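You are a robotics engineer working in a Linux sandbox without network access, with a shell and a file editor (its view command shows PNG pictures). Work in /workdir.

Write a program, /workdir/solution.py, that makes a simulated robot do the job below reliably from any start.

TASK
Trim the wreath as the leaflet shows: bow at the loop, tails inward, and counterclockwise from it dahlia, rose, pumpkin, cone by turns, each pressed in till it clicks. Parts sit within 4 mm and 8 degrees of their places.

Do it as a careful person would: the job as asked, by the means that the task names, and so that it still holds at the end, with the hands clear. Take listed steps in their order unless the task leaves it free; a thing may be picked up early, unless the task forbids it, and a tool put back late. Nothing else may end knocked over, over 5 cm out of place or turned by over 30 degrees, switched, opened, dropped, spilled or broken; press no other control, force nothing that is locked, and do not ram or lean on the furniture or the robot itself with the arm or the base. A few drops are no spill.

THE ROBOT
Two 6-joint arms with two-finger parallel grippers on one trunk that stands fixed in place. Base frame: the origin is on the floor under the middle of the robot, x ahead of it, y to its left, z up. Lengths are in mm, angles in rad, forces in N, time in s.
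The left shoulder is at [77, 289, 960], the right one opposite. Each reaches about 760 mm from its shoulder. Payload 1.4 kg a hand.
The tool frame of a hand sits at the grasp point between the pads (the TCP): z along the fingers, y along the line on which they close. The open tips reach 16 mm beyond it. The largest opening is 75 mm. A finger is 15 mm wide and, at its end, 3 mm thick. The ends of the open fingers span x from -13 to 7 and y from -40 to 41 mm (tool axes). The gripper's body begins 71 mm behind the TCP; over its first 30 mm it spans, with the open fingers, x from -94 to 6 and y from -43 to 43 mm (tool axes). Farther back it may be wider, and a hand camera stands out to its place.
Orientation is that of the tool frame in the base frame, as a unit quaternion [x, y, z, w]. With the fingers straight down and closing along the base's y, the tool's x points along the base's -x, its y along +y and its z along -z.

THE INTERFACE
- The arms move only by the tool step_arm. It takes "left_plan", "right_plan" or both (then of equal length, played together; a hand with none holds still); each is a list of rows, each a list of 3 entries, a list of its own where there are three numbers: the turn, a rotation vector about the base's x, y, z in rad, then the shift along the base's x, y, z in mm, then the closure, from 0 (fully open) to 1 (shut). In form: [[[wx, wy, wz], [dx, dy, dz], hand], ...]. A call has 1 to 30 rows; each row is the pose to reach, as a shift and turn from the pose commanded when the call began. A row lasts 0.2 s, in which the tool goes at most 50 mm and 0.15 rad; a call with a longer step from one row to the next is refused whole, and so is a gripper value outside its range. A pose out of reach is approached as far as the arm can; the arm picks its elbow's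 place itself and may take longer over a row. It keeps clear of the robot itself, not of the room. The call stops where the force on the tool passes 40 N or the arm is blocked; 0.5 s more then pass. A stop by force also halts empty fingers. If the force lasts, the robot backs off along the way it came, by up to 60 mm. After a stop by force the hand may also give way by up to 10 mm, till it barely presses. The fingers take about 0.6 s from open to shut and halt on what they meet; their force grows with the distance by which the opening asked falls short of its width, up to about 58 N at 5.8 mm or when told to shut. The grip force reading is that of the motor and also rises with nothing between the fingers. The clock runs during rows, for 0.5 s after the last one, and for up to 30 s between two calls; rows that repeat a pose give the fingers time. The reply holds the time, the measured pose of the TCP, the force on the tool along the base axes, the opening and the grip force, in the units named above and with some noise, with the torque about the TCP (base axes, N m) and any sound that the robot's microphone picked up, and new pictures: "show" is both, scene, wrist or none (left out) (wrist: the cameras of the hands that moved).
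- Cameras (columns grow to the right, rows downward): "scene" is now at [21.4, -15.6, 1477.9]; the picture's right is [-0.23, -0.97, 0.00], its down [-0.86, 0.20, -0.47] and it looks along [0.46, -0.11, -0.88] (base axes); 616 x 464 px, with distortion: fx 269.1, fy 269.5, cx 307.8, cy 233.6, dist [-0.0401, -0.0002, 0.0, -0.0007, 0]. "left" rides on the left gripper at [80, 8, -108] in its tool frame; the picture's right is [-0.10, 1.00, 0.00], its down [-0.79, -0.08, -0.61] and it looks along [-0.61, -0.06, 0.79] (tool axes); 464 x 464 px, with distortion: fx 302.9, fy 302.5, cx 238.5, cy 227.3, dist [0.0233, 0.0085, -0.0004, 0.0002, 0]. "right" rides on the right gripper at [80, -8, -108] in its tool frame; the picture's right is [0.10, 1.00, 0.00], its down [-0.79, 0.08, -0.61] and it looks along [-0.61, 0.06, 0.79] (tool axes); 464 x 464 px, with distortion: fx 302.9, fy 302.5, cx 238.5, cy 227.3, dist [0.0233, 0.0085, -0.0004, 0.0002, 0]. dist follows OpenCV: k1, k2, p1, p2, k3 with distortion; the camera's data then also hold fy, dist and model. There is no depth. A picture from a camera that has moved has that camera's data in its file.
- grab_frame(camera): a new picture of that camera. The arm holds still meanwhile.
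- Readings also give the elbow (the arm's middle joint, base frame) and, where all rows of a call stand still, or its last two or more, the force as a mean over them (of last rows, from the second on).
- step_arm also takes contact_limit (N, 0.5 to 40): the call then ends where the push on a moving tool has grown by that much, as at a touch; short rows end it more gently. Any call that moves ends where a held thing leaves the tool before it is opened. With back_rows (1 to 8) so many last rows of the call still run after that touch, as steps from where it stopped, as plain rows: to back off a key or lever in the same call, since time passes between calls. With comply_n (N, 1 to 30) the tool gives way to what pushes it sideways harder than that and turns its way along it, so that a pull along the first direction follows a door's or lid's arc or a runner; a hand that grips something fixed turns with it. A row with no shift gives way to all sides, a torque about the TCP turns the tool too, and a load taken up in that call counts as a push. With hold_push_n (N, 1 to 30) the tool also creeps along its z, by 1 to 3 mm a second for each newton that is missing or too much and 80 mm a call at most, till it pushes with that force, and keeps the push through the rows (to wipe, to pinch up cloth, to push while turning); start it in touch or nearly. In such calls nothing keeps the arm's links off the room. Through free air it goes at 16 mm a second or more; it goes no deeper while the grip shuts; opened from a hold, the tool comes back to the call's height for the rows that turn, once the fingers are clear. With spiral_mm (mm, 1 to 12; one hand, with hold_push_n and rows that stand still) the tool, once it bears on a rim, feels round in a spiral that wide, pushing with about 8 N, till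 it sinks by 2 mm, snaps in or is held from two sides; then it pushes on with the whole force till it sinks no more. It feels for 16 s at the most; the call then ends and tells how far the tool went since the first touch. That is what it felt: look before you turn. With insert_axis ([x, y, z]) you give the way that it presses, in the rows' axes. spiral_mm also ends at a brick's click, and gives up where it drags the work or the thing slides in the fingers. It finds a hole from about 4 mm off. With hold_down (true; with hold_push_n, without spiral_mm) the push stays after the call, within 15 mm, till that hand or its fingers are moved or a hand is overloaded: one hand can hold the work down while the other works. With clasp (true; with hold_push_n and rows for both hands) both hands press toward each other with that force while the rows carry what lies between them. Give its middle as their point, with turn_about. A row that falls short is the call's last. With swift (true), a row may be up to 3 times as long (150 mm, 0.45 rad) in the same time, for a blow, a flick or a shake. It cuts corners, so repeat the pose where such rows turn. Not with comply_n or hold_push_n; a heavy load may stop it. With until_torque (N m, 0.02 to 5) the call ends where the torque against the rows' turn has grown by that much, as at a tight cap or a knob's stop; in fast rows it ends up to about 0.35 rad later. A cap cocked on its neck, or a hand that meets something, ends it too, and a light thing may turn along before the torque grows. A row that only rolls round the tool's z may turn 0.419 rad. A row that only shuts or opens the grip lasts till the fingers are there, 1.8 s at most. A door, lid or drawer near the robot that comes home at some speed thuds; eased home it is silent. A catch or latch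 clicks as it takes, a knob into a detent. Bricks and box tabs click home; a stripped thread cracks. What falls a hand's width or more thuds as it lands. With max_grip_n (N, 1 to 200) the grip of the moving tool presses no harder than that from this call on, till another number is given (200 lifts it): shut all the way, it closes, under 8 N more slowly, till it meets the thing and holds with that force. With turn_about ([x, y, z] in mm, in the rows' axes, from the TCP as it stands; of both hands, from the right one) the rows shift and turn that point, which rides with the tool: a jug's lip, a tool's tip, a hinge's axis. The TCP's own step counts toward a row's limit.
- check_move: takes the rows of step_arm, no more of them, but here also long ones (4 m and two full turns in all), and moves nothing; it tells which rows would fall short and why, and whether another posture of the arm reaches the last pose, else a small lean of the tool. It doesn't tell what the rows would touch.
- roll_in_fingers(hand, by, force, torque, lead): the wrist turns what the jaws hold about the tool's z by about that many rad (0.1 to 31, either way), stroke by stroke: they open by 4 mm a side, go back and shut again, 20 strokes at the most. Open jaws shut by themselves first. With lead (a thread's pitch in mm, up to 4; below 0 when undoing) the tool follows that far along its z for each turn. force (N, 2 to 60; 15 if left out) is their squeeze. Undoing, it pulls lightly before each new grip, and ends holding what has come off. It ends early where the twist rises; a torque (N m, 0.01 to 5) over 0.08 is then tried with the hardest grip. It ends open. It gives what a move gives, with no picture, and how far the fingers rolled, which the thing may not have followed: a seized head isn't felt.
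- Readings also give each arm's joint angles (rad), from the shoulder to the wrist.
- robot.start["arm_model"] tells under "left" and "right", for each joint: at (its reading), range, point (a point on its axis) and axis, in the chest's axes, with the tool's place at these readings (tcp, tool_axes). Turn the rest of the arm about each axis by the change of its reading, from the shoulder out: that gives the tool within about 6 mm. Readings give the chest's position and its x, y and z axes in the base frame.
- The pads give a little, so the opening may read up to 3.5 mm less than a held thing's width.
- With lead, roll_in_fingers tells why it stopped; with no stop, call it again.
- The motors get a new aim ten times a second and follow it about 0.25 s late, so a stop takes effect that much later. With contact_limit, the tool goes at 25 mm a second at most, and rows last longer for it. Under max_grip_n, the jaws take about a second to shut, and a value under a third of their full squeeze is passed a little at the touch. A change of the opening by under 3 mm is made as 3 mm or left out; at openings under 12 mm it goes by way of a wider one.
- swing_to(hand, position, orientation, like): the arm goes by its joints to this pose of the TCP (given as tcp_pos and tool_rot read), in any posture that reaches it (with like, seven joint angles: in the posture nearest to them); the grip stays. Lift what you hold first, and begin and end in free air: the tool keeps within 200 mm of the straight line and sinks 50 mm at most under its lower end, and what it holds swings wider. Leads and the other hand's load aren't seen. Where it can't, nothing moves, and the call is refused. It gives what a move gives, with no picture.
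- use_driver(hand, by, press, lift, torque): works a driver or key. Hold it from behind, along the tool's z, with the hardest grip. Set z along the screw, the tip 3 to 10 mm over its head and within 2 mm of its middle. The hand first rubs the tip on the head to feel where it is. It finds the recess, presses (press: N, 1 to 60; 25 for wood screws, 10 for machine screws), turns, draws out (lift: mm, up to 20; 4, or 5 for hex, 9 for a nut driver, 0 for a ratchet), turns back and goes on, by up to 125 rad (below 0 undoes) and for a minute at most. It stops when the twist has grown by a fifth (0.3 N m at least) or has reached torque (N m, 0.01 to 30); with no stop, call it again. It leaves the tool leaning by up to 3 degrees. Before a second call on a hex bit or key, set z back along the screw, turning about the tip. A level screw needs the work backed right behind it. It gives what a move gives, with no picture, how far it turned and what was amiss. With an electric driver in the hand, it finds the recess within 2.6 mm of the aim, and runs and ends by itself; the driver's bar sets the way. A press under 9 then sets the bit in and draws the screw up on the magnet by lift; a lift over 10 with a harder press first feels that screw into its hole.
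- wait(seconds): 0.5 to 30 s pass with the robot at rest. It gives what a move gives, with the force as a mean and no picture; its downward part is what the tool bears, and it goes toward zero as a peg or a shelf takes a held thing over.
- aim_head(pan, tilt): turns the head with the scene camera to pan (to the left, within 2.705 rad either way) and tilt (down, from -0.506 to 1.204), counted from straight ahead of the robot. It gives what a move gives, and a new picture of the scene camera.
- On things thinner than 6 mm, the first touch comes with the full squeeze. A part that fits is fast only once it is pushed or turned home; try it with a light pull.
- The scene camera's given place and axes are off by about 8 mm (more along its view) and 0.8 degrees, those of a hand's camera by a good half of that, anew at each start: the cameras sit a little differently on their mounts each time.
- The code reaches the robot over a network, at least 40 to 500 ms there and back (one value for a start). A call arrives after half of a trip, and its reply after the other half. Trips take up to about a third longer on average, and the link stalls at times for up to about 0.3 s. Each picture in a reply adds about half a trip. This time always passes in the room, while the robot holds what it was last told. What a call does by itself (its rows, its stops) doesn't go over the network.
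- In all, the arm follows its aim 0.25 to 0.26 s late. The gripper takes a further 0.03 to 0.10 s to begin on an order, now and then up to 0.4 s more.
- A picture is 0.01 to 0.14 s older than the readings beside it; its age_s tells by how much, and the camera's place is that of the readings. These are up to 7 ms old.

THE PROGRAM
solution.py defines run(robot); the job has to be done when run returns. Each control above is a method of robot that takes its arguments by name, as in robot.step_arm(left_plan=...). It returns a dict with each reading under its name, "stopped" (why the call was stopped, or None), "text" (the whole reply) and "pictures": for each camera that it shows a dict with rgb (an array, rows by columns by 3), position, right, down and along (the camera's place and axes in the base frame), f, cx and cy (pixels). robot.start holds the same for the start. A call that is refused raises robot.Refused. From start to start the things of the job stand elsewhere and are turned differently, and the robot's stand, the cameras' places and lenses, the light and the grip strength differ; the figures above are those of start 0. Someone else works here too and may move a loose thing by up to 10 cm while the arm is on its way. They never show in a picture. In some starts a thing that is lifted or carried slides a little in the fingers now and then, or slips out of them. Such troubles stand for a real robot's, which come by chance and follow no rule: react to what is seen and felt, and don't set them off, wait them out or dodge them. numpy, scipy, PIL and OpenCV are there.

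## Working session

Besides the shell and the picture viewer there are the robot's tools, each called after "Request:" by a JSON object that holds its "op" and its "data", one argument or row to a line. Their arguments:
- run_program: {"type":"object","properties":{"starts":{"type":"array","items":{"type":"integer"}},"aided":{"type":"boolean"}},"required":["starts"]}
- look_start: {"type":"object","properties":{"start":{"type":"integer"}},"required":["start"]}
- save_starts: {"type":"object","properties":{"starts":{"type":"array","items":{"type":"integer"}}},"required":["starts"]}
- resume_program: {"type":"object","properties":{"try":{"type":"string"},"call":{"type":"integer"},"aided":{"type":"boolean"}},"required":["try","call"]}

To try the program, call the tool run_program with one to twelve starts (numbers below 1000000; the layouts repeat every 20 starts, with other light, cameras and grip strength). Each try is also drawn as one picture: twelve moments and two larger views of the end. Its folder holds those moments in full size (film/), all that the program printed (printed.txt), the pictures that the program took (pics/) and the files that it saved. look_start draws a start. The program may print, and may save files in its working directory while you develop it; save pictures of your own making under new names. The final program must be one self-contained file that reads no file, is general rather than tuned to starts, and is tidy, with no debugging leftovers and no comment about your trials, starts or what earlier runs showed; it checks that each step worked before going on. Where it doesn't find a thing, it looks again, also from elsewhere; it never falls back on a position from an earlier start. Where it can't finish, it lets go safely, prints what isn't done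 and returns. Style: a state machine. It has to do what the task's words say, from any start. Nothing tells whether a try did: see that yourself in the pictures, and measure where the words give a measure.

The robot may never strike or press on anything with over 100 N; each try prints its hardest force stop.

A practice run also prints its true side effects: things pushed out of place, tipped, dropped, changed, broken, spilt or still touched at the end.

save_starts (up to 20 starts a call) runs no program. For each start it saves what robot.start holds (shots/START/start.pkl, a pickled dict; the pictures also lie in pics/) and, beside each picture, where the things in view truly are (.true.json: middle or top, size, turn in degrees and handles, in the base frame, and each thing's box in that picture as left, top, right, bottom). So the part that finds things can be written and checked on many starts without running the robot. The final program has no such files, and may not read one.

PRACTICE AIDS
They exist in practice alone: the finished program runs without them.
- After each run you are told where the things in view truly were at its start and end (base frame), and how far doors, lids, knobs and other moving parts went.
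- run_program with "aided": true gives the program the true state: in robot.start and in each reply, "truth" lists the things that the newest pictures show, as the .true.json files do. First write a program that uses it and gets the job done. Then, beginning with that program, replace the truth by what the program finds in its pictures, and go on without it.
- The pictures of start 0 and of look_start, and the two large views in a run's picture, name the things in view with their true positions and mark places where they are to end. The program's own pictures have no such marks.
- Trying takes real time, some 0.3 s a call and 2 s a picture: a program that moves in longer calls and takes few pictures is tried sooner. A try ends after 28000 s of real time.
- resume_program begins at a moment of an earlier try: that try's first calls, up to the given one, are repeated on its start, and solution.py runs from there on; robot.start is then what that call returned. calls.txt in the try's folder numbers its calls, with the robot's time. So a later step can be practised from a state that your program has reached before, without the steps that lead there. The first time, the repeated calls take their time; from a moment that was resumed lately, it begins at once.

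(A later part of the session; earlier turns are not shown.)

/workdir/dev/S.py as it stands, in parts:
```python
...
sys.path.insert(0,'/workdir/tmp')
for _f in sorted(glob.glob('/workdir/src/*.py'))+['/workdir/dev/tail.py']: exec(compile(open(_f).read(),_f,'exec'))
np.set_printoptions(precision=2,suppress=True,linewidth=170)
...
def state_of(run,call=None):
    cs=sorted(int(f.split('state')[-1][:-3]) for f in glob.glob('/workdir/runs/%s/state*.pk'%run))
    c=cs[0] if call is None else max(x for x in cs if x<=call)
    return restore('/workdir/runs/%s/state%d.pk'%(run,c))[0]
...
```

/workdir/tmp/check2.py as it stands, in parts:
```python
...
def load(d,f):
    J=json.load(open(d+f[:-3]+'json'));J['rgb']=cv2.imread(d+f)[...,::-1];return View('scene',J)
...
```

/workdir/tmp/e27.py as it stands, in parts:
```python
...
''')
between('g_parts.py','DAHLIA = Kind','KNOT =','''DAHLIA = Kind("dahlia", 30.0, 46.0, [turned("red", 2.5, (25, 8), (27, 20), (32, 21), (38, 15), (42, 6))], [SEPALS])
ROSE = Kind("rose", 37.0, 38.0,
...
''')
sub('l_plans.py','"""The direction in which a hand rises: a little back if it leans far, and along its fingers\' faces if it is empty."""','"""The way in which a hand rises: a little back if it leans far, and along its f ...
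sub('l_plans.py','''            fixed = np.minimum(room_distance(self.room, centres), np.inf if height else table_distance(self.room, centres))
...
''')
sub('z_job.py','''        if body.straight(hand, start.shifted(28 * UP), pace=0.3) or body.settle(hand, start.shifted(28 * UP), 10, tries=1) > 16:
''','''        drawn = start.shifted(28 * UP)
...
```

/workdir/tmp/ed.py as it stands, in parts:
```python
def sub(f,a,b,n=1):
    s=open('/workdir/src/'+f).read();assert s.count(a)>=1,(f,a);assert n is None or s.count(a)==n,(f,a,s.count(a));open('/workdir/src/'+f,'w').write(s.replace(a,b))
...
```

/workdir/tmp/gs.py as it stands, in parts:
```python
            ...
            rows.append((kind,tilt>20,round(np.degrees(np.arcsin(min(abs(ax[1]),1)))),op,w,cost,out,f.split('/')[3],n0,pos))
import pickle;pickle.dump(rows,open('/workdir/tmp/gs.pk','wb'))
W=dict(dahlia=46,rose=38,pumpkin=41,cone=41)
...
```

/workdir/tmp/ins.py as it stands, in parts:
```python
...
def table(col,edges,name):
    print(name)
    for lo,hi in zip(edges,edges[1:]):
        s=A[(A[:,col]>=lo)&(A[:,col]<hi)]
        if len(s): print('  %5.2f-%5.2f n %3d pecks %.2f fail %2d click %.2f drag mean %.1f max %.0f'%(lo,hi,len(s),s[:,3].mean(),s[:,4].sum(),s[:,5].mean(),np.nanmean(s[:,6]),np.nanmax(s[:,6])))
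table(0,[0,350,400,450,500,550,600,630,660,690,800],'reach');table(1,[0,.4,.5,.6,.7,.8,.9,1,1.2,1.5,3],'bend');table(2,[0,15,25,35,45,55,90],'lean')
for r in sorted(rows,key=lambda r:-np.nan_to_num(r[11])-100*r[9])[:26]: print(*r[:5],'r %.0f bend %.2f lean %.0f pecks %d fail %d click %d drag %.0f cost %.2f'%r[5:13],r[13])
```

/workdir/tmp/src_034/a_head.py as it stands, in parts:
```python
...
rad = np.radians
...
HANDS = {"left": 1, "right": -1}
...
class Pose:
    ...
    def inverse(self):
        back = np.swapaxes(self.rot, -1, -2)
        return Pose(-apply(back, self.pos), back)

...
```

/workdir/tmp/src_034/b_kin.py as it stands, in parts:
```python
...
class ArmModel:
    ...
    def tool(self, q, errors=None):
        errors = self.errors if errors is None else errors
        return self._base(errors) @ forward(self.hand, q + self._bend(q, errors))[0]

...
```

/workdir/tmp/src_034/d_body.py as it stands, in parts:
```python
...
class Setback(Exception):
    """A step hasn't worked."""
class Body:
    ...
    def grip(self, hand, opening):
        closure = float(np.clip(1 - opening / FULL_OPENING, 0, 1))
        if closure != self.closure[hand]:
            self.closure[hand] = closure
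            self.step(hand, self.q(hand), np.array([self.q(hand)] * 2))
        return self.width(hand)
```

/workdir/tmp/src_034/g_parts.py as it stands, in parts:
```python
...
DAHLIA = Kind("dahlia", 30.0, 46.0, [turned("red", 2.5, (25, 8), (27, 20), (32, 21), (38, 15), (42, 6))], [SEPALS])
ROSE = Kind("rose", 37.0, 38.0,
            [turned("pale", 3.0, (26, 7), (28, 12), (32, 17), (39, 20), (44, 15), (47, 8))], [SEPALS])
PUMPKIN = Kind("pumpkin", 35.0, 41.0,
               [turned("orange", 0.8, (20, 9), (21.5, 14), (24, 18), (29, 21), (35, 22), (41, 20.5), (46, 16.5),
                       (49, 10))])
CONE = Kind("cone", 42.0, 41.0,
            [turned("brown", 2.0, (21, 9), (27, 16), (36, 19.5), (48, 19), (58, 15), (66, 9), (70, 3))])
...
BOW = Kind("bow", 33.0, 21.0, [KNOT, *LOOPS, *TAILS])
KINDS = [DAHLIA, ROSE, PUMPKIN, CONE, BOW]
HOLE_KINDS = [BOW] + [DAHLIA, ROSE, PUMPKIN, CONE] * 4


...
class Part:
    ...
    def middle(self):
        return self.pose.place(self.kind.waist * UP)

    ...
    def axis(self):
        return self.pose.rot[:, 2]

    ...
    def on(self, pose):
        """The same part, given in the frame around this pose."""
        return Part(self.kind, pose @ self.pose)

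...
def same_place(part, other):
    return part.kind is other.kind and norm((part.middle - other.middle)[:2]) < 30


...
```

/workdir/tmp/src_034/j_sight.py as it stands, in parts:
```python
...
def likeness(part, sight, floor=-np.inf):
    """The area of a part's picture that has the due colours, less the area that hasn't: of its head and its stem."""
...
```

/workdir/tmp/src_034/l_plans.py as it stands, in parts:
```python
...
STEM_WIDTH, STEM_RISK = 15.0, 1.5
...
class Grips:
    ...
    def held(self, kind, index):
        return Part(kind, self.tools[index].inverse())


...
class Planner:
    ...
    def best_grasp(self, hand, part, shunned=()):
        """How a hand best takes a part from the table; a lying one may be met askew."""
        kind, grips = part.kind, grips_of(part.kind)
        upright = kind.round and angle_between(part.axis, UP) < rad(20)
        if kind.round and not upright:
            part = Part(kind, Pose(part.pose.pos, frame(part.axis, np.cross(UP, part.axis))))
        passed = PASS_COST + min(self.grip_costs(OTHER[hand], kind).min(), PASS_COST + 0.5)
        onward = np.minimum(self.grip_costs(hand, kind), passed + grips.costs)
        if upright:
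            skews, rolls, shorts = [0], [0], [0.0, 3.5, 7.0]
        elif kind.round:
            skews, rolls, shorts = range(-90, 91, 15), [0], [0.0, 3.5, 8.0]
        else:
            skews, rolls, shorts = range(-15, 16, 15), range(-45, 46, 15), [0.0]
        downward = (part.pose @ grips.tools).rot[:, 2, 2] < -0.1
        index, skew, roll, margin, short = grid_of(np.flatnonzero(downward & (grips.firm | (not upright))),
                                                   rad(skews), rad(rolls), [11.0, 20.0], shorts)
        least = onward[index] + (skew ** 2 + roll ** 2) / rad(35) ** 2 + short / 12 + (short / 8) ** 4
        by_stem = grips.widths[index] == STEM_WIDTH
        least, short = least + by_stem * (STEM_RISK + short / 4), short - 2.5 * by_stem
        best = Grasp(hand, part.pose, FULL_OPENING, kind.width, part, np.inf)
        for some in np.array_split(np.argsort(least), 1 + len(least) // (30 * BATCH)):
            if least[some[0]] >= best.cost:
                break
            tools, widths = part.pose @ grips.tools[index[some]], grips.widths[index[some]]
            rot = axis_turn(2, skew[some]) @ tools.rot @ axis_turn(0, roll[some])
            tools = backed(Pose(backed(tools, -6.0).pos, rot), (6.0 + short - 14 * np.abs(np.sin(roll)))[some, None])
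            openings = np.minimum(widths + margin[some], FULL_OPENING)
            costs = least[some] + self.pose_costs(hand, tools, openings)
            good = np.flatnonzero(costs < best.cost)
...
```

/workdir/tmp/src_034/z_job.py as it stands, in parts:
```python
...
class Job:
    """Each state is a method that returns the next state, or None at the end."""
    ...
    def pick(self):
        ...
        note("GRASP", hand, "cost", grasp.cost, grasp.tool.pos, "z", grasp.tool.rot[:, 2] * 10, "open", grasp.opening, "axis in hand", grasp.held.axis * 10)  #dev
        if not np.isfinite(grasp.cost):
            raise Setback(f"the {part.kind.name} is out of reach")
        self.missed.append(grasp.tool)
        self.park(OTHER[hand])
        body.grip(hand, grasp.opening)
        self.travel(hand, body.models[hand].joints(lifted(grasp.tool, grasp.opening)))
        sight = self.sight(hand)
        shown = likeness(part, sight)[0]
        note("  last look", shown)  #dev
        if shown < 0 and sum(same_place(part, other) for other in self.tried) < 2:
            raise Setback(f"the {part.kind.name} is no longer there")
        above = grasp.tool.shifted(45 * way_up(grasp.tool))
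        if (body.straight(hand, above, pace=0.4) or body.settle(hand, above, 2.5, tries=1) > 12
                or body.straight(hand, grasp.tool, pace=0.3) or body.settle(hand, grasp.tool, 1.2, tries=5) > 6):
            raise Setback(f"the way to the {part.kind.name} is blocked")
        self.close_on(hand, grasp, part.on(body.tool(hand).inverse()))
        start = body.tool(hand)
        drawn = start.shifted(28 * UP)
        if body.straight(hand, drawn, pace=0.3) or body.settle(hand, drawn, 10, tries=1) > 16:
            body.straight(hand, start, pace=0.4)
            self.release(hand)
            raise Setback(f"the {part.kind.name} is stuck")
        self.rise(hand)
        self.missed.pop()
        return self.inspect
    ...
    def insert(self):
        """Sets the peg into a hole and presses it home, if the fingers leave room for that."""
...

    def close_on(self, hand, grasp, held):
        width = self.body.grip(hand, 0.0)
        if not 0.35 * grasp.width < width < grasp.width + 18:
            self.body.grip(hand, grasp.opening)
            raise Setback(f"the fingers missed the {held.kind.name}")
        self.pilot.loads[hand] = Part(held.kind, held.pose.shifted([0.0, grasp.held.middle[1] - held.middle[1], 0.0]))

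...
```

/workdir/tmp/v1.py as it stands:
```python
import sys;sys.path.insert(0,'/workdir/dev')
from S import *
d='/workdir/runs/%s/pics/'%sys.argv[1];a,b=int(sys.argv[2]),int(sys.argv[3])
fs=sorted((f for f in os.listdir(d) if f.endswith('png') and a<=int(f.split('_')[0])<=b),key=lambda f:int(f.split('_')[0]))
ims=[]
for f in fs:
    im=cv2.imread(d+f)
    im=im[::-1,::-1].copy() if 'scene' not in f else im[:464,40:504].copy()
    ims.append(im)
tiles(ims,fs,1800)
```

```bash
cd /workdir; cat > tmp/cyc.py <<'E'
import sys,os
d='/workdir/runs/%s/pics/'%sys.argv[1]
fs=sorted((f for f in os.listdir(d) if f.endswith('png')),key=lambda f:int(f.split('_')[0]))
s=''
for f in fs:
    n,c=f[:-4].split('_')[:2]
    s+=('\n'+n+': ') if c=='scene' else n+c[0]+' '
print(s)
E
python3 tmp/cyc.py 034_start169; sed -n 165,178p src/f_room.py
```

```text
000: 000l 000r 
004: 009l 015l 020l 025l 030l 035l 042l 049l 054l 062r 067r 073r 078r 086r 091r 095r 100r 105r 
108: 112r 119r 126r 140r 145l 153r 
174: 178r 183r 190r 205r 210l 219r 
236: 241r 246r 252r 265r 270l 279r 
295: 299l 305l 314l 328l 333r 340l 
355: 359l 364l 371l 387l 392r 400l 
418: 422l 428l 435l 451l 457r 465l 
480: 484l 488l 494l 509l 514r 521l 
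537: 541l 546l 553l 568l 574r 582l 
598: 603r 608r 612r 616r 623r 
640: 644r 648r 652r 656r 661r 676r 680l 684l 709l 714r 738r 744l 752r 
768: 773l 779l 785l 797l 802r 810l 
826: 831r 836r 842r 859r 864l 891l 896r 919r 925l 932r 
947: 951r 957r 961r 966r 971r 985r 991l 996l 1020l 1026r 1051r 1056l 1063r 
1078: 1083l 1089l 1094l 1100l 1112l 1117r 1124l 
1153: 1158r 1163r 1169r 1181r 1186l 1190l 1218l 1223r 1230l 
1247: 1251l 1256l 1260l 1266l 1279l 1284r 1291l 
1319: 1323r 1328r 
1333: 1337r 1342r 1348r 1363r 1367l 1391l 1397r 1405l 
1421: 1425r 1429r 1433r 1437r 1442r 1457r 1461l 1468r 1483r 1487r 1491r 1496r 
1511: 
        centre, fit = peak(fits * (np.abs(side * (GRID[..., 1] - ring.where[1]) - 300) < 140))
        if fit > 0.45:
            racks.append(Rack(fit_dots(dots, Rack.PATTERN, centre, rad(np.arange(-8.0, 8.1)))[0]))
            wood &= Rack.outline(in_plan(racks[-1].where, GRID)) > 14
    right = min([rack.where[1] - RACK_HALF[1] for rack in racks] + [ring.where[1] - RING_OUTER])
    low = np.log(from_above(view, view.rgb, TABLE_Z).astype(np.float32) + 1)
    beside = low[np.abs(GRID_X - ring.where[0] - 100) < 220]
    warmth = np.percentile(beside[..., 0] - beside[..., 2], 20, 0)
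    wall = strongest_step(warmth, GRID_Y, np.abs(GRID_Y - right + 190) < 110)
    before = low[:, np.abs(GRID_Y - ring.where[1]) < 330]
    front = strongest_step(np.median(before[..., 2], 1), GRID_X,
                           (GRID_X > GRID_X[8]) & (GRID_X < ring.where[0] - RING_OUTER - 5))
    strip = (GRID[..., 0] > front + 15) & (GRID[..., 1] > wall) & (GRID[..., 1] < right)
    return Room(ring, racks, find_block(top, wood, strip), find_leaflet(view, ring), wall, front)
```

```bash
cd /workdir; python3 tmp/v1.py 034_start169 598 680
```

```text
(no output)
```

View /workdir/tmp/m.png

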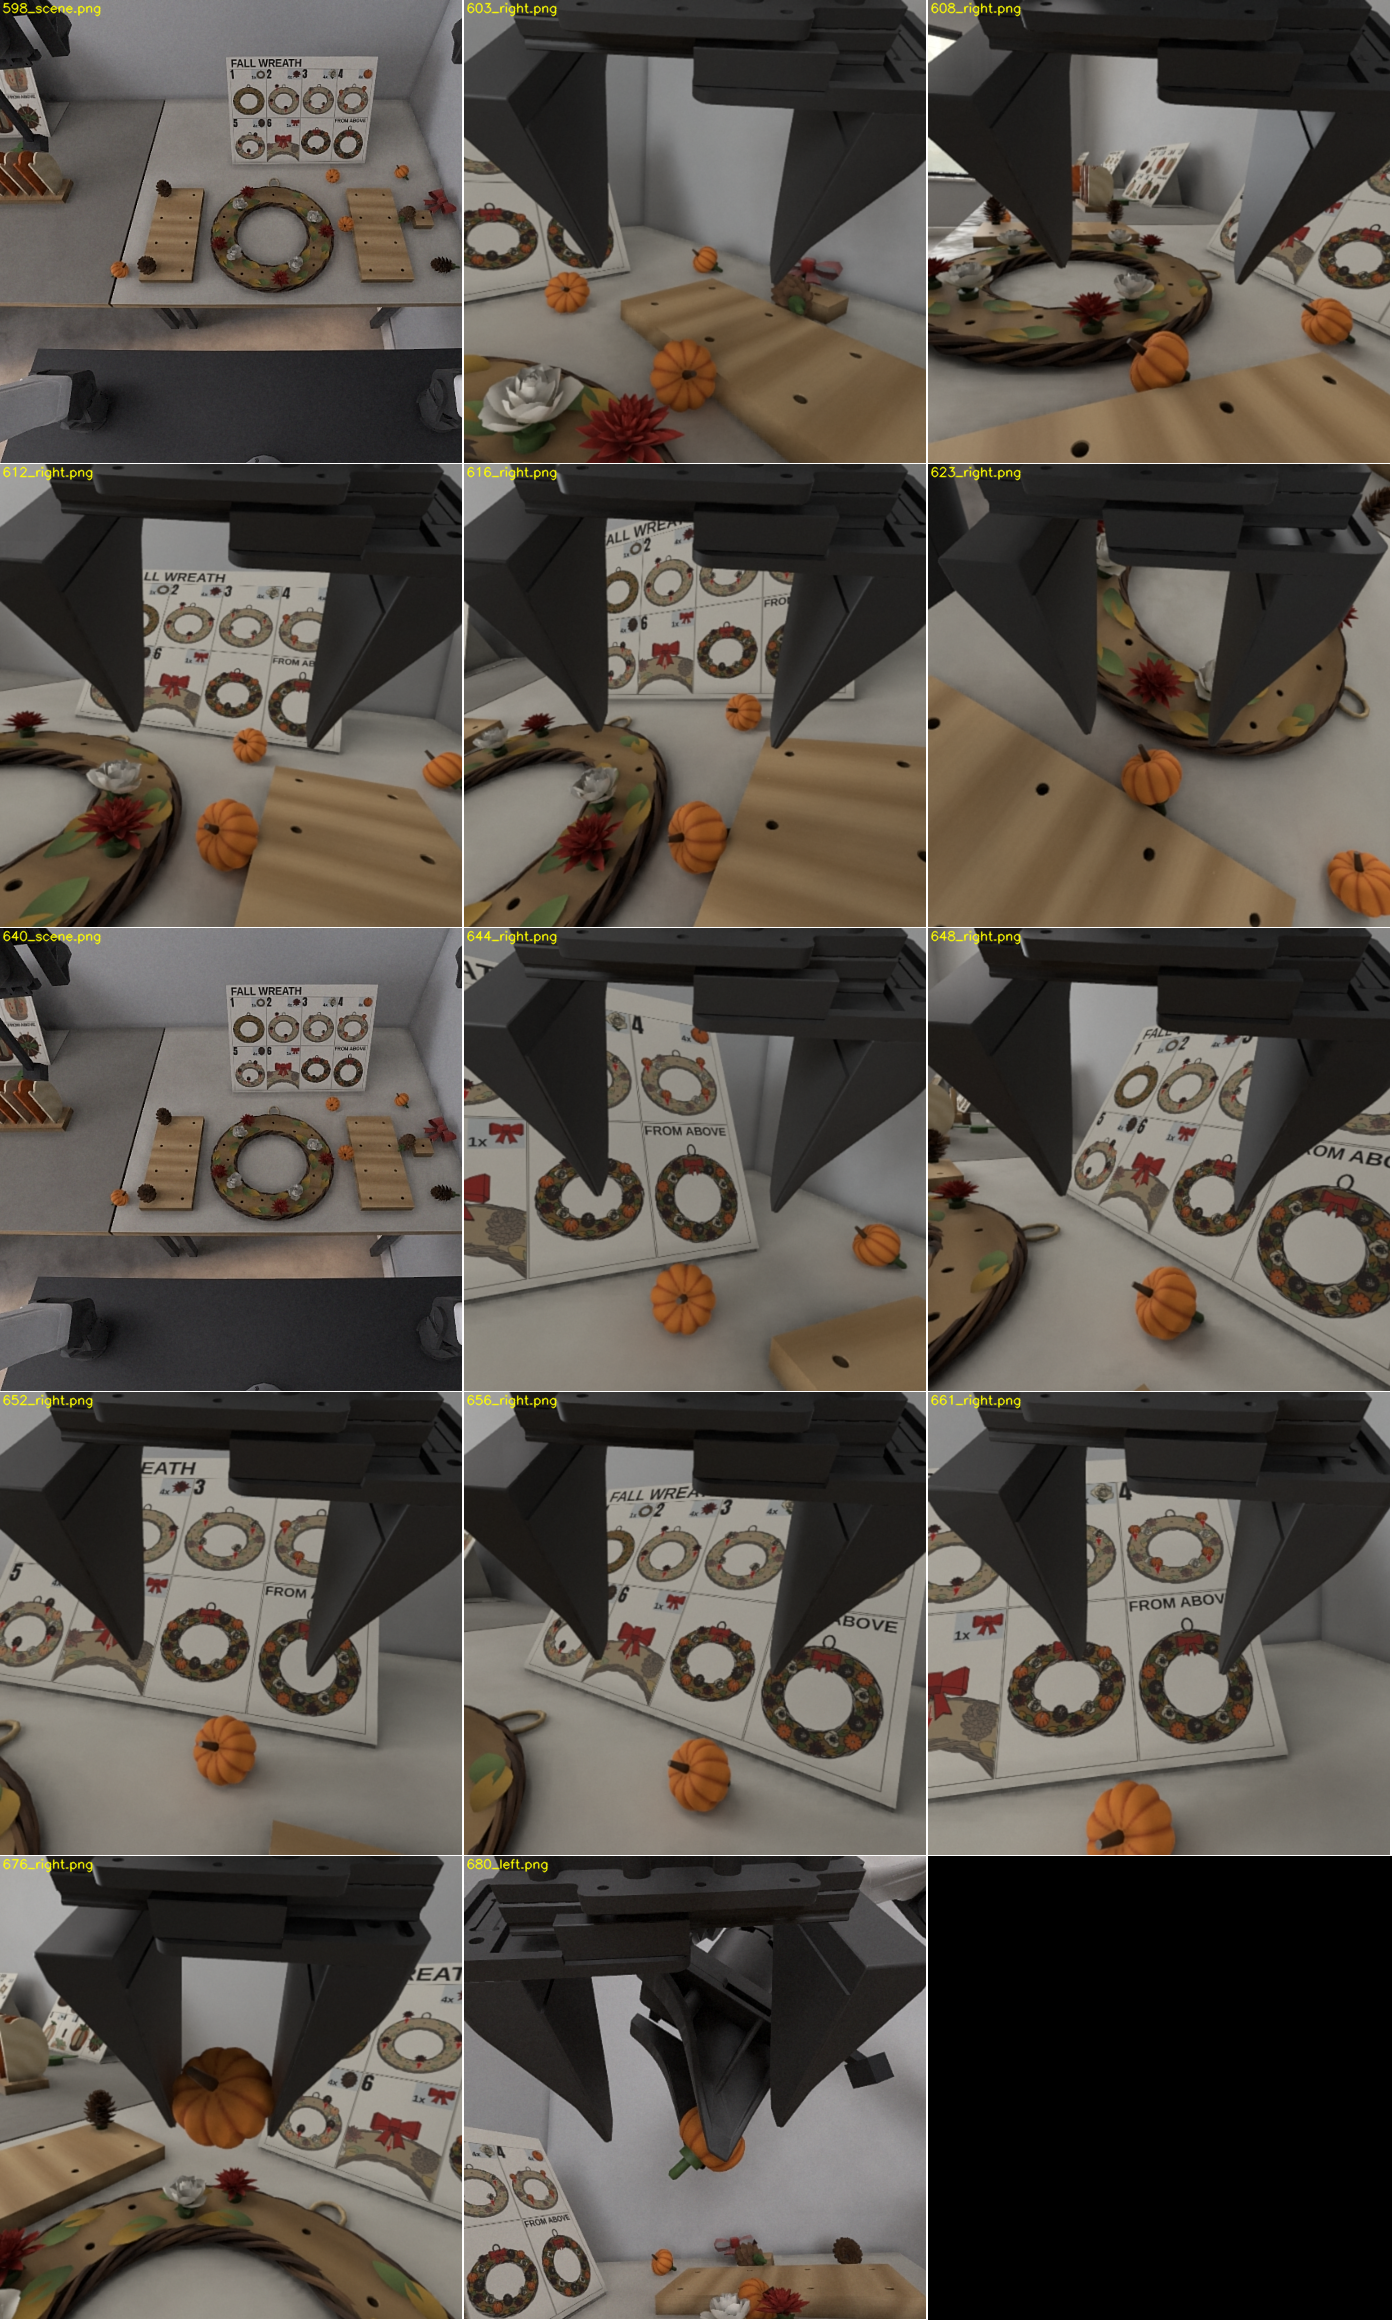

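```bash
cd /workdir; cat > tmp/e29.py <<'E'
import sys;sys.path.insert(0,'tmp')
from ed import sub
sub('l_plans.py','''        """How a hand best takes a part from the table; a lying one may be met askew."""
''','''        """How a hand best takes a part from the table.

        A lying one may be met askew, but a flower less so, since its flat head then twists in the fingers.
        """
''')
sub('l_plans.py','''        least = onward[index] + (skew ** 2 + roll ** 2) / rad(35) ** 2 + short / 12 + (short / 8) ** 4
        by_stem = grips.widths[index] == STEM_WIDTH
''','''        by_stem = grips.widths[index] == STEM_WIDTH
        leeway = rad(np.where(by_stem | (kind not in FLOWERS), 35, 16))
        least = onward[index] + (skew ** 2 + roll ** 2) / leeway ** 2 + short / 12 + (short / 8) ** 4
''')
sub('g_parts.py','''KINDS = [DAHLIA, ROSE, PUMPKIN, CONE, BOW]
''','''KINDS = [DAHLIA, ROSE, PUMPKIN, CONE, BOW]
FLOWERS = [DAHLIA, ROSE]
''')
sub('z_job.py','''        shown = likeness(part, sight)[0]
''','''        shown, tries = likeness(part, sight)[0], sum(same_place(part, other) for other in self.tried)
''')
sub('z_job.py','''        if shown < 0 and sum(same_place(part, other) for other in self.tried) < 2:
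''','''        if shown < 0 and tries < 2:
''')
sub('z_job.py','''        self.close_on(hand, grasp, part.on(body.tool(hand).inverse()))
''','''        could_fall_off = part.middle[0] < self.room.ring.where[0]
        self.close_on(hand, grasp, part.on(body.tool(hand).inverse()), strict=could_fall_off and tries < 3)
''')
sub('z_job.py','''    def close_on(self, hand, grasp, held):
        width = self.body.grip(hand, 0.0)
        if not 0.35 * grasp.width < width < grasp.width + 18:
            self.body.grip(hand, grasp.opening)
            raise Setback(f"the fingers missed the {held.kind.name}")
''','''    def close_on(self, hand, grasp, held, strict=False):
        """Grips a part; if strict, it isn't kept where the fingers have only caught a narrow bit of it."""
        width = self.body.grip(hand, 0.0)
        if not (0.75 if strict else 0.35) * grasp.width < width < grasp.width + 18:
            self.body.grip(hand, grasp.opening)
            raise Setback(f"the fingers got no hold of the {held.kind.name}")
''')
E
python3 tmp/e29.py; diff -r src tmp/src_034 | grep -c '^[<>]'
cat > tmp/gs2.py <<'E'
import sys;sys.path.insert(0,'/workdir/dev')
from S import *
rows=pickle.load(open('/workdir/tmp/gs.pk','rb'))
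print('bows',sorted((x[3],x[4]) for x in rows if x[0]=='bow' and x[4] is not None))
for x in rows:
    if x[0] in('dahlia','rose') and x[1] and x[2]>=8 and x[8]:
        try:
            job=state_of(x[7],x[8]);p=job.part
            g=[job.planner.best_grasp(h,p,job.missed[:-1] if False else job.missed) for h in HANDS];g=min(g,key=lambda e:e.cost)
            print(x[7],x[0],'old skew',x[2],'cost',x[5],'w',x[4],'| new',g.hand,'cost %.2f'%g.cost,'skew %.0f'%np.degrees(np.arcsin(abs(g.held.axis[1]))),'width',g.width,'open',g.opening,'at',p.middle.round(),'ring x',job.room.ring.where[0].round(),'front',job.room.front,flush=True)
        except Exception as e: print(x[7],'ERR',repr(e))
E
python3 tmp/gs2.py
```

```text
23
bows [(41.0, 21.3), (41.0, 21.4), (41.0, 22.2), (41.0, 22.4), (41.0, 23.5), (41.0, 24.1), (41.0, 24.9), (41.0, 25.9), (41.0, 26.3), (41.0, 27.0), (48.0, 0.0), (48.0, 35.6), (48.0, 36.3), (48.0, 36.3), (48.0, 36.6), (57.0, 0.0), (57.0, 0.0), (57.0, 0.0), (57.0, 35.5), (57.0, 35.8), (57.0, 35.9), (57.0, 36.0), (57.0, 36.1), (57.0, 36.1), (57.0, 36.2), (57.0, 36.2), (57.0, 36.2), (57.0, 36.3), (57.0, 36.3), (57.0, 36.5), (57.0, 36.5), (57.0, 36.5), (57.0, 36.5), (57.0, 36.6), (57.0, 36.6), (57.0, 36.6), (57.0, 36.6), (57.0, 36.7), (57.0, 36.7), (57.0, 36.7), (57.0, 36.9), (57.0, 37.0), (57.0, 37.0), (57.0, 37.5), (64.0, 50.3), (73.0, 50.4), (73.0, 50.5), (73.0, 50.8), (73.0, 51.2), (73.0, 52.3), (73.0, 52.4), (73.0, 52.4), (73.0, 52.5), (73.0, 52.5), (73.0, 52.6), (73.0, 52.6)]
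024_start11 dahlia old skew 13 cost 0.97 w 45.6 | new left cost 0.70 skew 0 width 46.0 open 66.0 at [414. 453. 758.] ring x 401.0 front 188.0
025_start18 dahlia old skew 12 cost 1.38 w 32.2 | new right cost 1.83 skew 0 width 46.0 open 66.0 at [ 686. -276.  756.] ring x 475.0 front 194.0
026_start26 rose old skew 14 cost 2.23 w 0.0 | new left cost 2.71 skew 0 width 38.0 open 49.0 at [675. 265. 756.] ring x 409.0 front 196.0
026_start28 dahlia old skew 37 cost 3.49 w 26.9 | new right cost 4.67 skew 12 width 46.0 open 66.0 at [ 483. -450.  759.] ring x 470.0 front 242.0
026_start28 dahlia old skew 13 cost 1.02 w 45.6 | new left cost 1.44 skew 0 width 46.0 open 66.0 at [565. 285. 757.] ring x 470.0 front 242.0
026_start29 rose old skew 28 cost 1.77 w 36.3 | new left cost 1.91 skew 0 width 38.0 open 58.0 at [520.  11. 757.] ring x 506.0 front 120.0
026_start29 rose old skew 14 cost 1.31 w 43.3 | new left cost 1.89 skew 0 width 38.0 open 58.0 at [519.   6. 758.] ring x 506.0 front 120.0
026_start29 rose old skew 13 cost 1.2 w 39.9 | new left cost 1.33 skew 0 width 38.0 open 58.0 at [529. -46. 758.] ring x 505.0 front 120.0
027_start103 dahlia old skew 13 cost 1.0 w 32.2 | new right cost 1.29 skew 0 width 46.0 open 66.0 at [ 350. -354.  757.] ring x 413.0 front 198.0
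027_start111 rose old skew 13 cost 1.32 w 43.3 | new left cost 1.86 skew 0 width 38.0 open 58.0 at [228. 416. 757.] ring x 412.0 front 198.0
```

```bash
cd /workdir; cat dev/bowonly.py; cat dev/build.py
```

```text
_cp=checkpoint
def checkpoint(job,state):
    _cp(job,state)
    for k in KINDS[:4]: job.rounds[k]=99
    if job.setbacks>=5: raise KeyboardInterrupt
Job.report=lambda s:None
"""build.py final | dev [RUN CALL [STATE]] [file.py ...]"""
import glob,sys,re
s='\n\n'.join(open(f).read() for f in sorted(glob.glob('/workdir/src/*.py')))
a=sys.argv[1:]
if a[0]=='final': s=''.join(l for l in s.splitlines(True) if not l.rstrip().endswith('#dev'))
else:
    s+='\n\n'+open('/workdir/dev/tail.py').read()
    r=[x for x in a[1:] if not x.endswith('.py')]
    if r: s+='\nRESUME=%r\n'%((r[0],int(r[1]),*r[2:]),)
    for x in a[1:]:
        if x.endswith('.py'): s+='\n\n'+open(x).read()
compile(s,'solution','exec');open('/workdir/solution.py','w').write(s)
```

```bash
cd /workdir; cat > dev/flowersonly.py <<'E'
_cp=checkpoint
def checkpoint(job,state):
    _cp(job,state)
    for k in KINDS[2:]: job.rounds[k]=99
    if job.setbacks>=8: raise KeyboardInterrupt
Job.report=lambda s:None
E
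python3 dev/build.py dev dev/flowersonly.py; ls STOP 2>/dev/null
```

```text
(no output)
```

Request:
{"op": "run_program", "data": {
  "starts": [170,103,28,18],
  "aided": true
}}

```text
start 170: the program ran to its end; ended at 1152 s after 674 calls; force stops 0; side effects: none; picture: runs/036_start170/film.png
truly, at the start (base frame, mm): wreath ring middle [506.0, -42.0, 749.0], turned -88.0 degrees; dahlia pick middle [576.0, -512.0, 762.0], turned 57.0 degrees; rose pick middle [322.0, 365.0, 764.0], turned -105.0 degrees; pumpkin pick middle [461.0, -464.0, 758.0], turned -178.0 degrees; cone pick middle [401.0, 374.0, 759.0], turned 113.0 degrees; dahlia pick middle [555.0, 333.0, 753.0], turned -51.0 degrees; rose pick middle [336.0, 278.0, 764.0], turned -111.0 degrees; pumpkin pick middle [455.0, -265.0, 776.0], turned -90.0 degrees; cone pick middle [375.0, -265.0, 781.0], turned -90.0 degrees; dahlia pick middle [383.0, -458.0, 762.0], turned -130.0 degrees; rose pick middle [538.0, 206.0, 770.0], turned -90.0 degrees; pumpkin pick middle [321.0, 198.0, 762.0], turned 122.0 degrees; dahlia pick middle [329.0, -355.0, 762.0], turned 1.0 degrees; pumpkin pick middle [656.0, -452.0, 758.0], turned -127.0 degrees; cone pick middle [557.0, -394.0, 759.0], turned -83.0 degrees; ribbon bow middle [664.0, -299.0, 760.0], turned -116.0 degrees
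truly, at the end (base frame, mm): wreath ring middle [503.0, -41.0, 749.0], turned -88.0 degrees; dahlia pick middle [485.0, -183.0, 766.0], turned 122.0 degrees; rose pick middle [554.0, 49.0, 768.0], turned 150.0 degrees; pumpkin pick middle [461.0, -464.0, 758.0], turned -178.0 degrees; cone pick middle [401.0, 374.0, 759.0], turned 113.0 degrees; dahlia pick middle [602.0, 34.0, 766.0], turned -131.0 degrees; rose pick middle [404.0, 42.0, 768.0], turned 164.0 degrees; pumpkin pick middle [455.0, -265.0, 776.0], turned -90.0 degrees; cone pick middle [375.0, -265.0, 781.0], turned -90.0 degrees; dahlia pick middle [430.0, 89.0, 766.0], turned -80.0 degrees; rose pick middle [528.0, -153.0, 768.0], turned -146.0 degrees; pumpkin pick middle [321.0, 198.0, 762.0], turned 122.0 degrees; cone pick middle [615.0, 285.0, 781.0], turned -90.0 degrees; dahlia pick middle [345.0, -71.0, 766.0], turned -34.0 degrees; rose pick middle [385.0, -105.0, 768.0], turned -137.0 degrees; pumpkin pick middle [656.0, -452.0, 758.0], turned -127.0 degrees
Setback: the rose has slipped out of the fingers.
Setback: no rose is where one seemed to be.
Setback: no rose is where one seemed to be.

start 103: the program ran to its end; ended at 1258 s after 720 calls; force stops 0; side effects: none; picture: runs/036_start103/film.png
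truly, at the start (base frame, mm): wreath ring middle [431.0, 20.0, 749.0], turned -90.0 degrees; dahlia pick middle [343.0, -342.0, 754.0], turned 83.0 degrees; rose pick middle [317.0, 412.0, 751.0], turned -111.0 degrees; pumpkin pick middle [534.0, -450.0, 758.0], turned -43.0 degrees; cone pick middle [210.0, 319.0, 760.0], turned -146.0 degrees; dahlia pick middle [569.0, 294.0, 762.0], turned 12.0 degrees; rose pick middle [427.0, 416.0, 764.0], turned 178.0 degrees; pumpkin pick middle [343.0, -153.0, 762.0], turned 131.0 degrees; cone pick middle [275.0, -215.0, 781.0], turned -90.0 degrees; rose pick middle [438.0, 256.0, 770.0], turned -90.0 degrees; pumpkin pick middle [211.0, 262.0, 762.0], turned 103.0 degrees; cone pick middle [557.0, 412.0, 759.0], turned 16.0 degrees; dahlia pick middle [253.0, -389.0, 762.0], turned 53.0 degrees; rose pick middle [358.0, 256.0, 770.0], turned -90.0 degrees; pumpkin pick middle [602.0, -279.0, 758.0], turned 98.0 degrees; cone pick middle [435.0, -295.0, 781.0], turned -90.0 degrees
truly, at the end (base frame, mm): wreath ring middle [432.0, 20.0, 749.0], turned -90.0 degrees; dahlia pick middle [533.0, 93.0, 766.0], turned -111.0 degrees; rose pick middle [337.0, 110.0, 768.0], turned -113.0 degrees; pumpkin pick middle [534.0, -450.0, 758.0], turned -43.0 degrees; cone pick middle [210.0, 319.0, 760.0], turned -146.0 degrees; dahlia pick middle [360.0, 155.0, 766.0], turned 53.0 degrees; rose pick middle [482.0, 111.0, 768.0], turned 95.0 degrees; pumpkin pick middle [343.0, -153.0, 762.0], turned 129.0 degrees; cone pick middle [275.0, -215.0, 781.0], turned -90.0 degrees; dahlia pick middle [272.0, -4.0, 766.0], turned 27.0 degrees; rose pick middle [311.0, -42.0, 768.0], turned -168.0 degrees; pumpkin pick middle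 [211.0, 262.0, 762.0], turned 103.0 degrees; cone pick middle [557.0, 412.0, 759.0], turned 16.0 degrees; dahlia pick middle [409.0, -121.0, 766.0], turned 127.0 degrees; rose pick middle [453.0, -93.0, 768.0], turned -157.0 degrees; pumpkin pick middle [602.0, -279.0, 758.0], turned 98.0 degrees
Setback: the fingers got no hold of the dahlia.
Setback: no rose is where one seemed to be.
Setback: no rose is where one seemed to be.

start 28: the program ran to its end; ended at 1255 s after 606 calls; force stops 0; side effects: none; picture: runs/036_start28/film.png
truly, at the start (base frame, mm): wreath ring middle [498.0, -66.0, 749.0], turned -87.0 degrees; dahlia pick middle [274.0, -294.0, 762.0], turned -12.0 degrees; rose pick middle [437.0, 309.0, 764.0], turned 147.0 degrees; pumpkin pick middle [485.0, -315.0, 776.0], turned -90.0 degrees; cone pick middle [305.0, 302.0, 759.0], turned 71.0 degrees; dahlia pick middle [571.0, 278.0, 753.0], turned -75.0 degrees; rose pick middle [644.0, 179.0, 764.0], turned 54.0 degrees; pumpkin pick middle [405.0, -315.0, 776.0], turned -90.0 degrees; cone pick middle [365.0, -484.0, 760.0], turned 23.0 degrees; dahlia pick middle [485.0, -442.0, 754.0], turned 81.0 degrees; rose pick middle [488.0, 156.0, 770.0], turned -90.0 degrees; pumpkin pick middle [325.0, 155.0, 776.0], turned -90.0 degrees; cone pick middle [709.0, 228.0, 760.0], turned -96.0 degrees; dahlia pick middle [276.0, -393.0, 762.0], turned -40.0 degrees; rose pick middle [408.0, 156.0, 770.0], turned -90.0 degrees; pumpkin pick middle [602.0, -260.0, 762.0], turned 114.0 degrees
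truly, at the end (base frame, mm): wreath ring middle [494.0, -64.0, 749.0], turned -87.0 degrees; dahlia pick middle [336.0, -97.0, 766.0], turned 23.0 degrees; rose pick middle [391.0, 23.0, 768.0], turned -22.0 degrees; pumpkin pick middle [485.0, -315.0, 776.0], turned -90.0 degrees; cone pick middle [305.0, 302.0, 759.0], turned 71.0 degrees; dahlia pick middle [590.0, 14.0, 766.0], turned -126.0 degrees; rose pick middle [518.0, -171.0, 768.0], turned -1.0 degrees; pumpkin pick middle [405.0, -315.0, 776.0], turned -90.0 degrees; cone pick middle [365.0, -484.0, 760.0], turned 23.0 degrees; dahlia pick middle [416.0, 63.0, 766.0], turned -98.0 degrees; rose pick middle [545.0, 29.0, 768.0], turned -143.0 degrees; pumpkin pick middle [325.0, 155.0, 776.0], turned -90.0 degrees; cone pick middle [709.0, 228.0, 760.0], turned -96.0 degrees; dahlia pick middle [482.0, -208.0, 766.0], turned -84.0 degrees; rose pick middle [377.0, -132.0, 768.0], turned -165.0 degrees; pumpkin pick middle [602.0, -260.0, 762.0], turned 114.0 degrees

start 18: the program ran to its end; ended at 1190 s after 605 calls; force stops 0; side effects: none; picture: runs/036_start18/film.png
truly, at the start (base frame, mm): wreath ring middle [491.0, 62.0, 749.0], turned -87.0 degrees; dahlia pick middle [406.0, -246.0, 768.0], turned -90.0 degrees; rose pick middle [408.0, 386.0, 770.0], turned -90.0 degrees; pumpkin pick middle [562.0, -107.0, 758.0], turned 44.0 degrees; cone pick middle [254.0, 379.0, 760.0], turned 176.0 degrees; dahlia pick middle [448.0, 466.0, 762.0], turned 84.0 degrees; pumpkin pick middle [434.0, -297.0, 762.0], turned 133.0 degrees; cone pick middle [307.0, -337.0, 760.0], turned 60.0 degrees; dahlia pick middle [725.0, -226.0, 762.0], turned 147.0 degrees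; rose pick middle [488.0, 306.0, 770.0], turned -90.0 degrees; pumpkin pick middle [272.0, 321.0, 762.0], turned 123.0 degrees; cone pick middle [562.0, 461.0, 759.0], turned 84.0 degrees; dahlia pick middle [276.0, -252.0, 762.0], turned 157.0 degrees; pumpkin pick middle [669.0, -212.0, 758.0], turned -97.0 degrees; cone pick middle [361.0, -377.0, 760.0], turned -176.0 degrees; ribbon bow middle [622.0, -361.0, 753.0], turned -150.0 degrees
truly, at the end (base frame, mm): wreath ring middle [485.0, 63.0, 749.0], turned -87.0 degrees; dahlia pick middle [407.0, 193.0, 766.0], turned 17.0 degrees; rose pick middle [381.0, 145.0, 768.0], turned 121.0 degrees; pumpkin pick middle [562.0, -107.0, 758.0], turned 44.0 degrees; cone pick middle [254.0, 379.0, 760.0], turned 176.0 degrees; dahlia pick middle [582.0, 144.0, 766.0], turned 23.0 degrees; rose pick middle [362.0, -2.0, 768.0], turned 64.0 degrees; pumpkin pick middle [434.0, -297.0, 762.0], turned 133.0 degrees; cone pick middle [307.0, -337.0, 760.0], turned 60.0 degrees; dahlia pick middle [326.0, 28.0, 766.0], turned -117.0 degrees; rose pick middle [512.0, -49.0, 768.0], turned -153.0 degrees; pumpkin pick middle [272.0, 321.0, 762.0], turned 123.0 degrees; cone pick middle [562.0, 461.0, 759.0], turned 84.0 degrees; dahlia pick middle [471.0, -81.0, 766.0], turned -120.0 degrees; rose pick middle [530.0, 157.0, 768.0], turned 88.0 degrees; pumpkin pick middle [669.0, -212.0, 758.0], turned -97.0 degrees
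Setback: no rose is where one seemed to be.
Setback: no rose is where one seemed to be.
Setback: no rose is where one seemed to be.
Setback: no rose is where one seemed to be.
```

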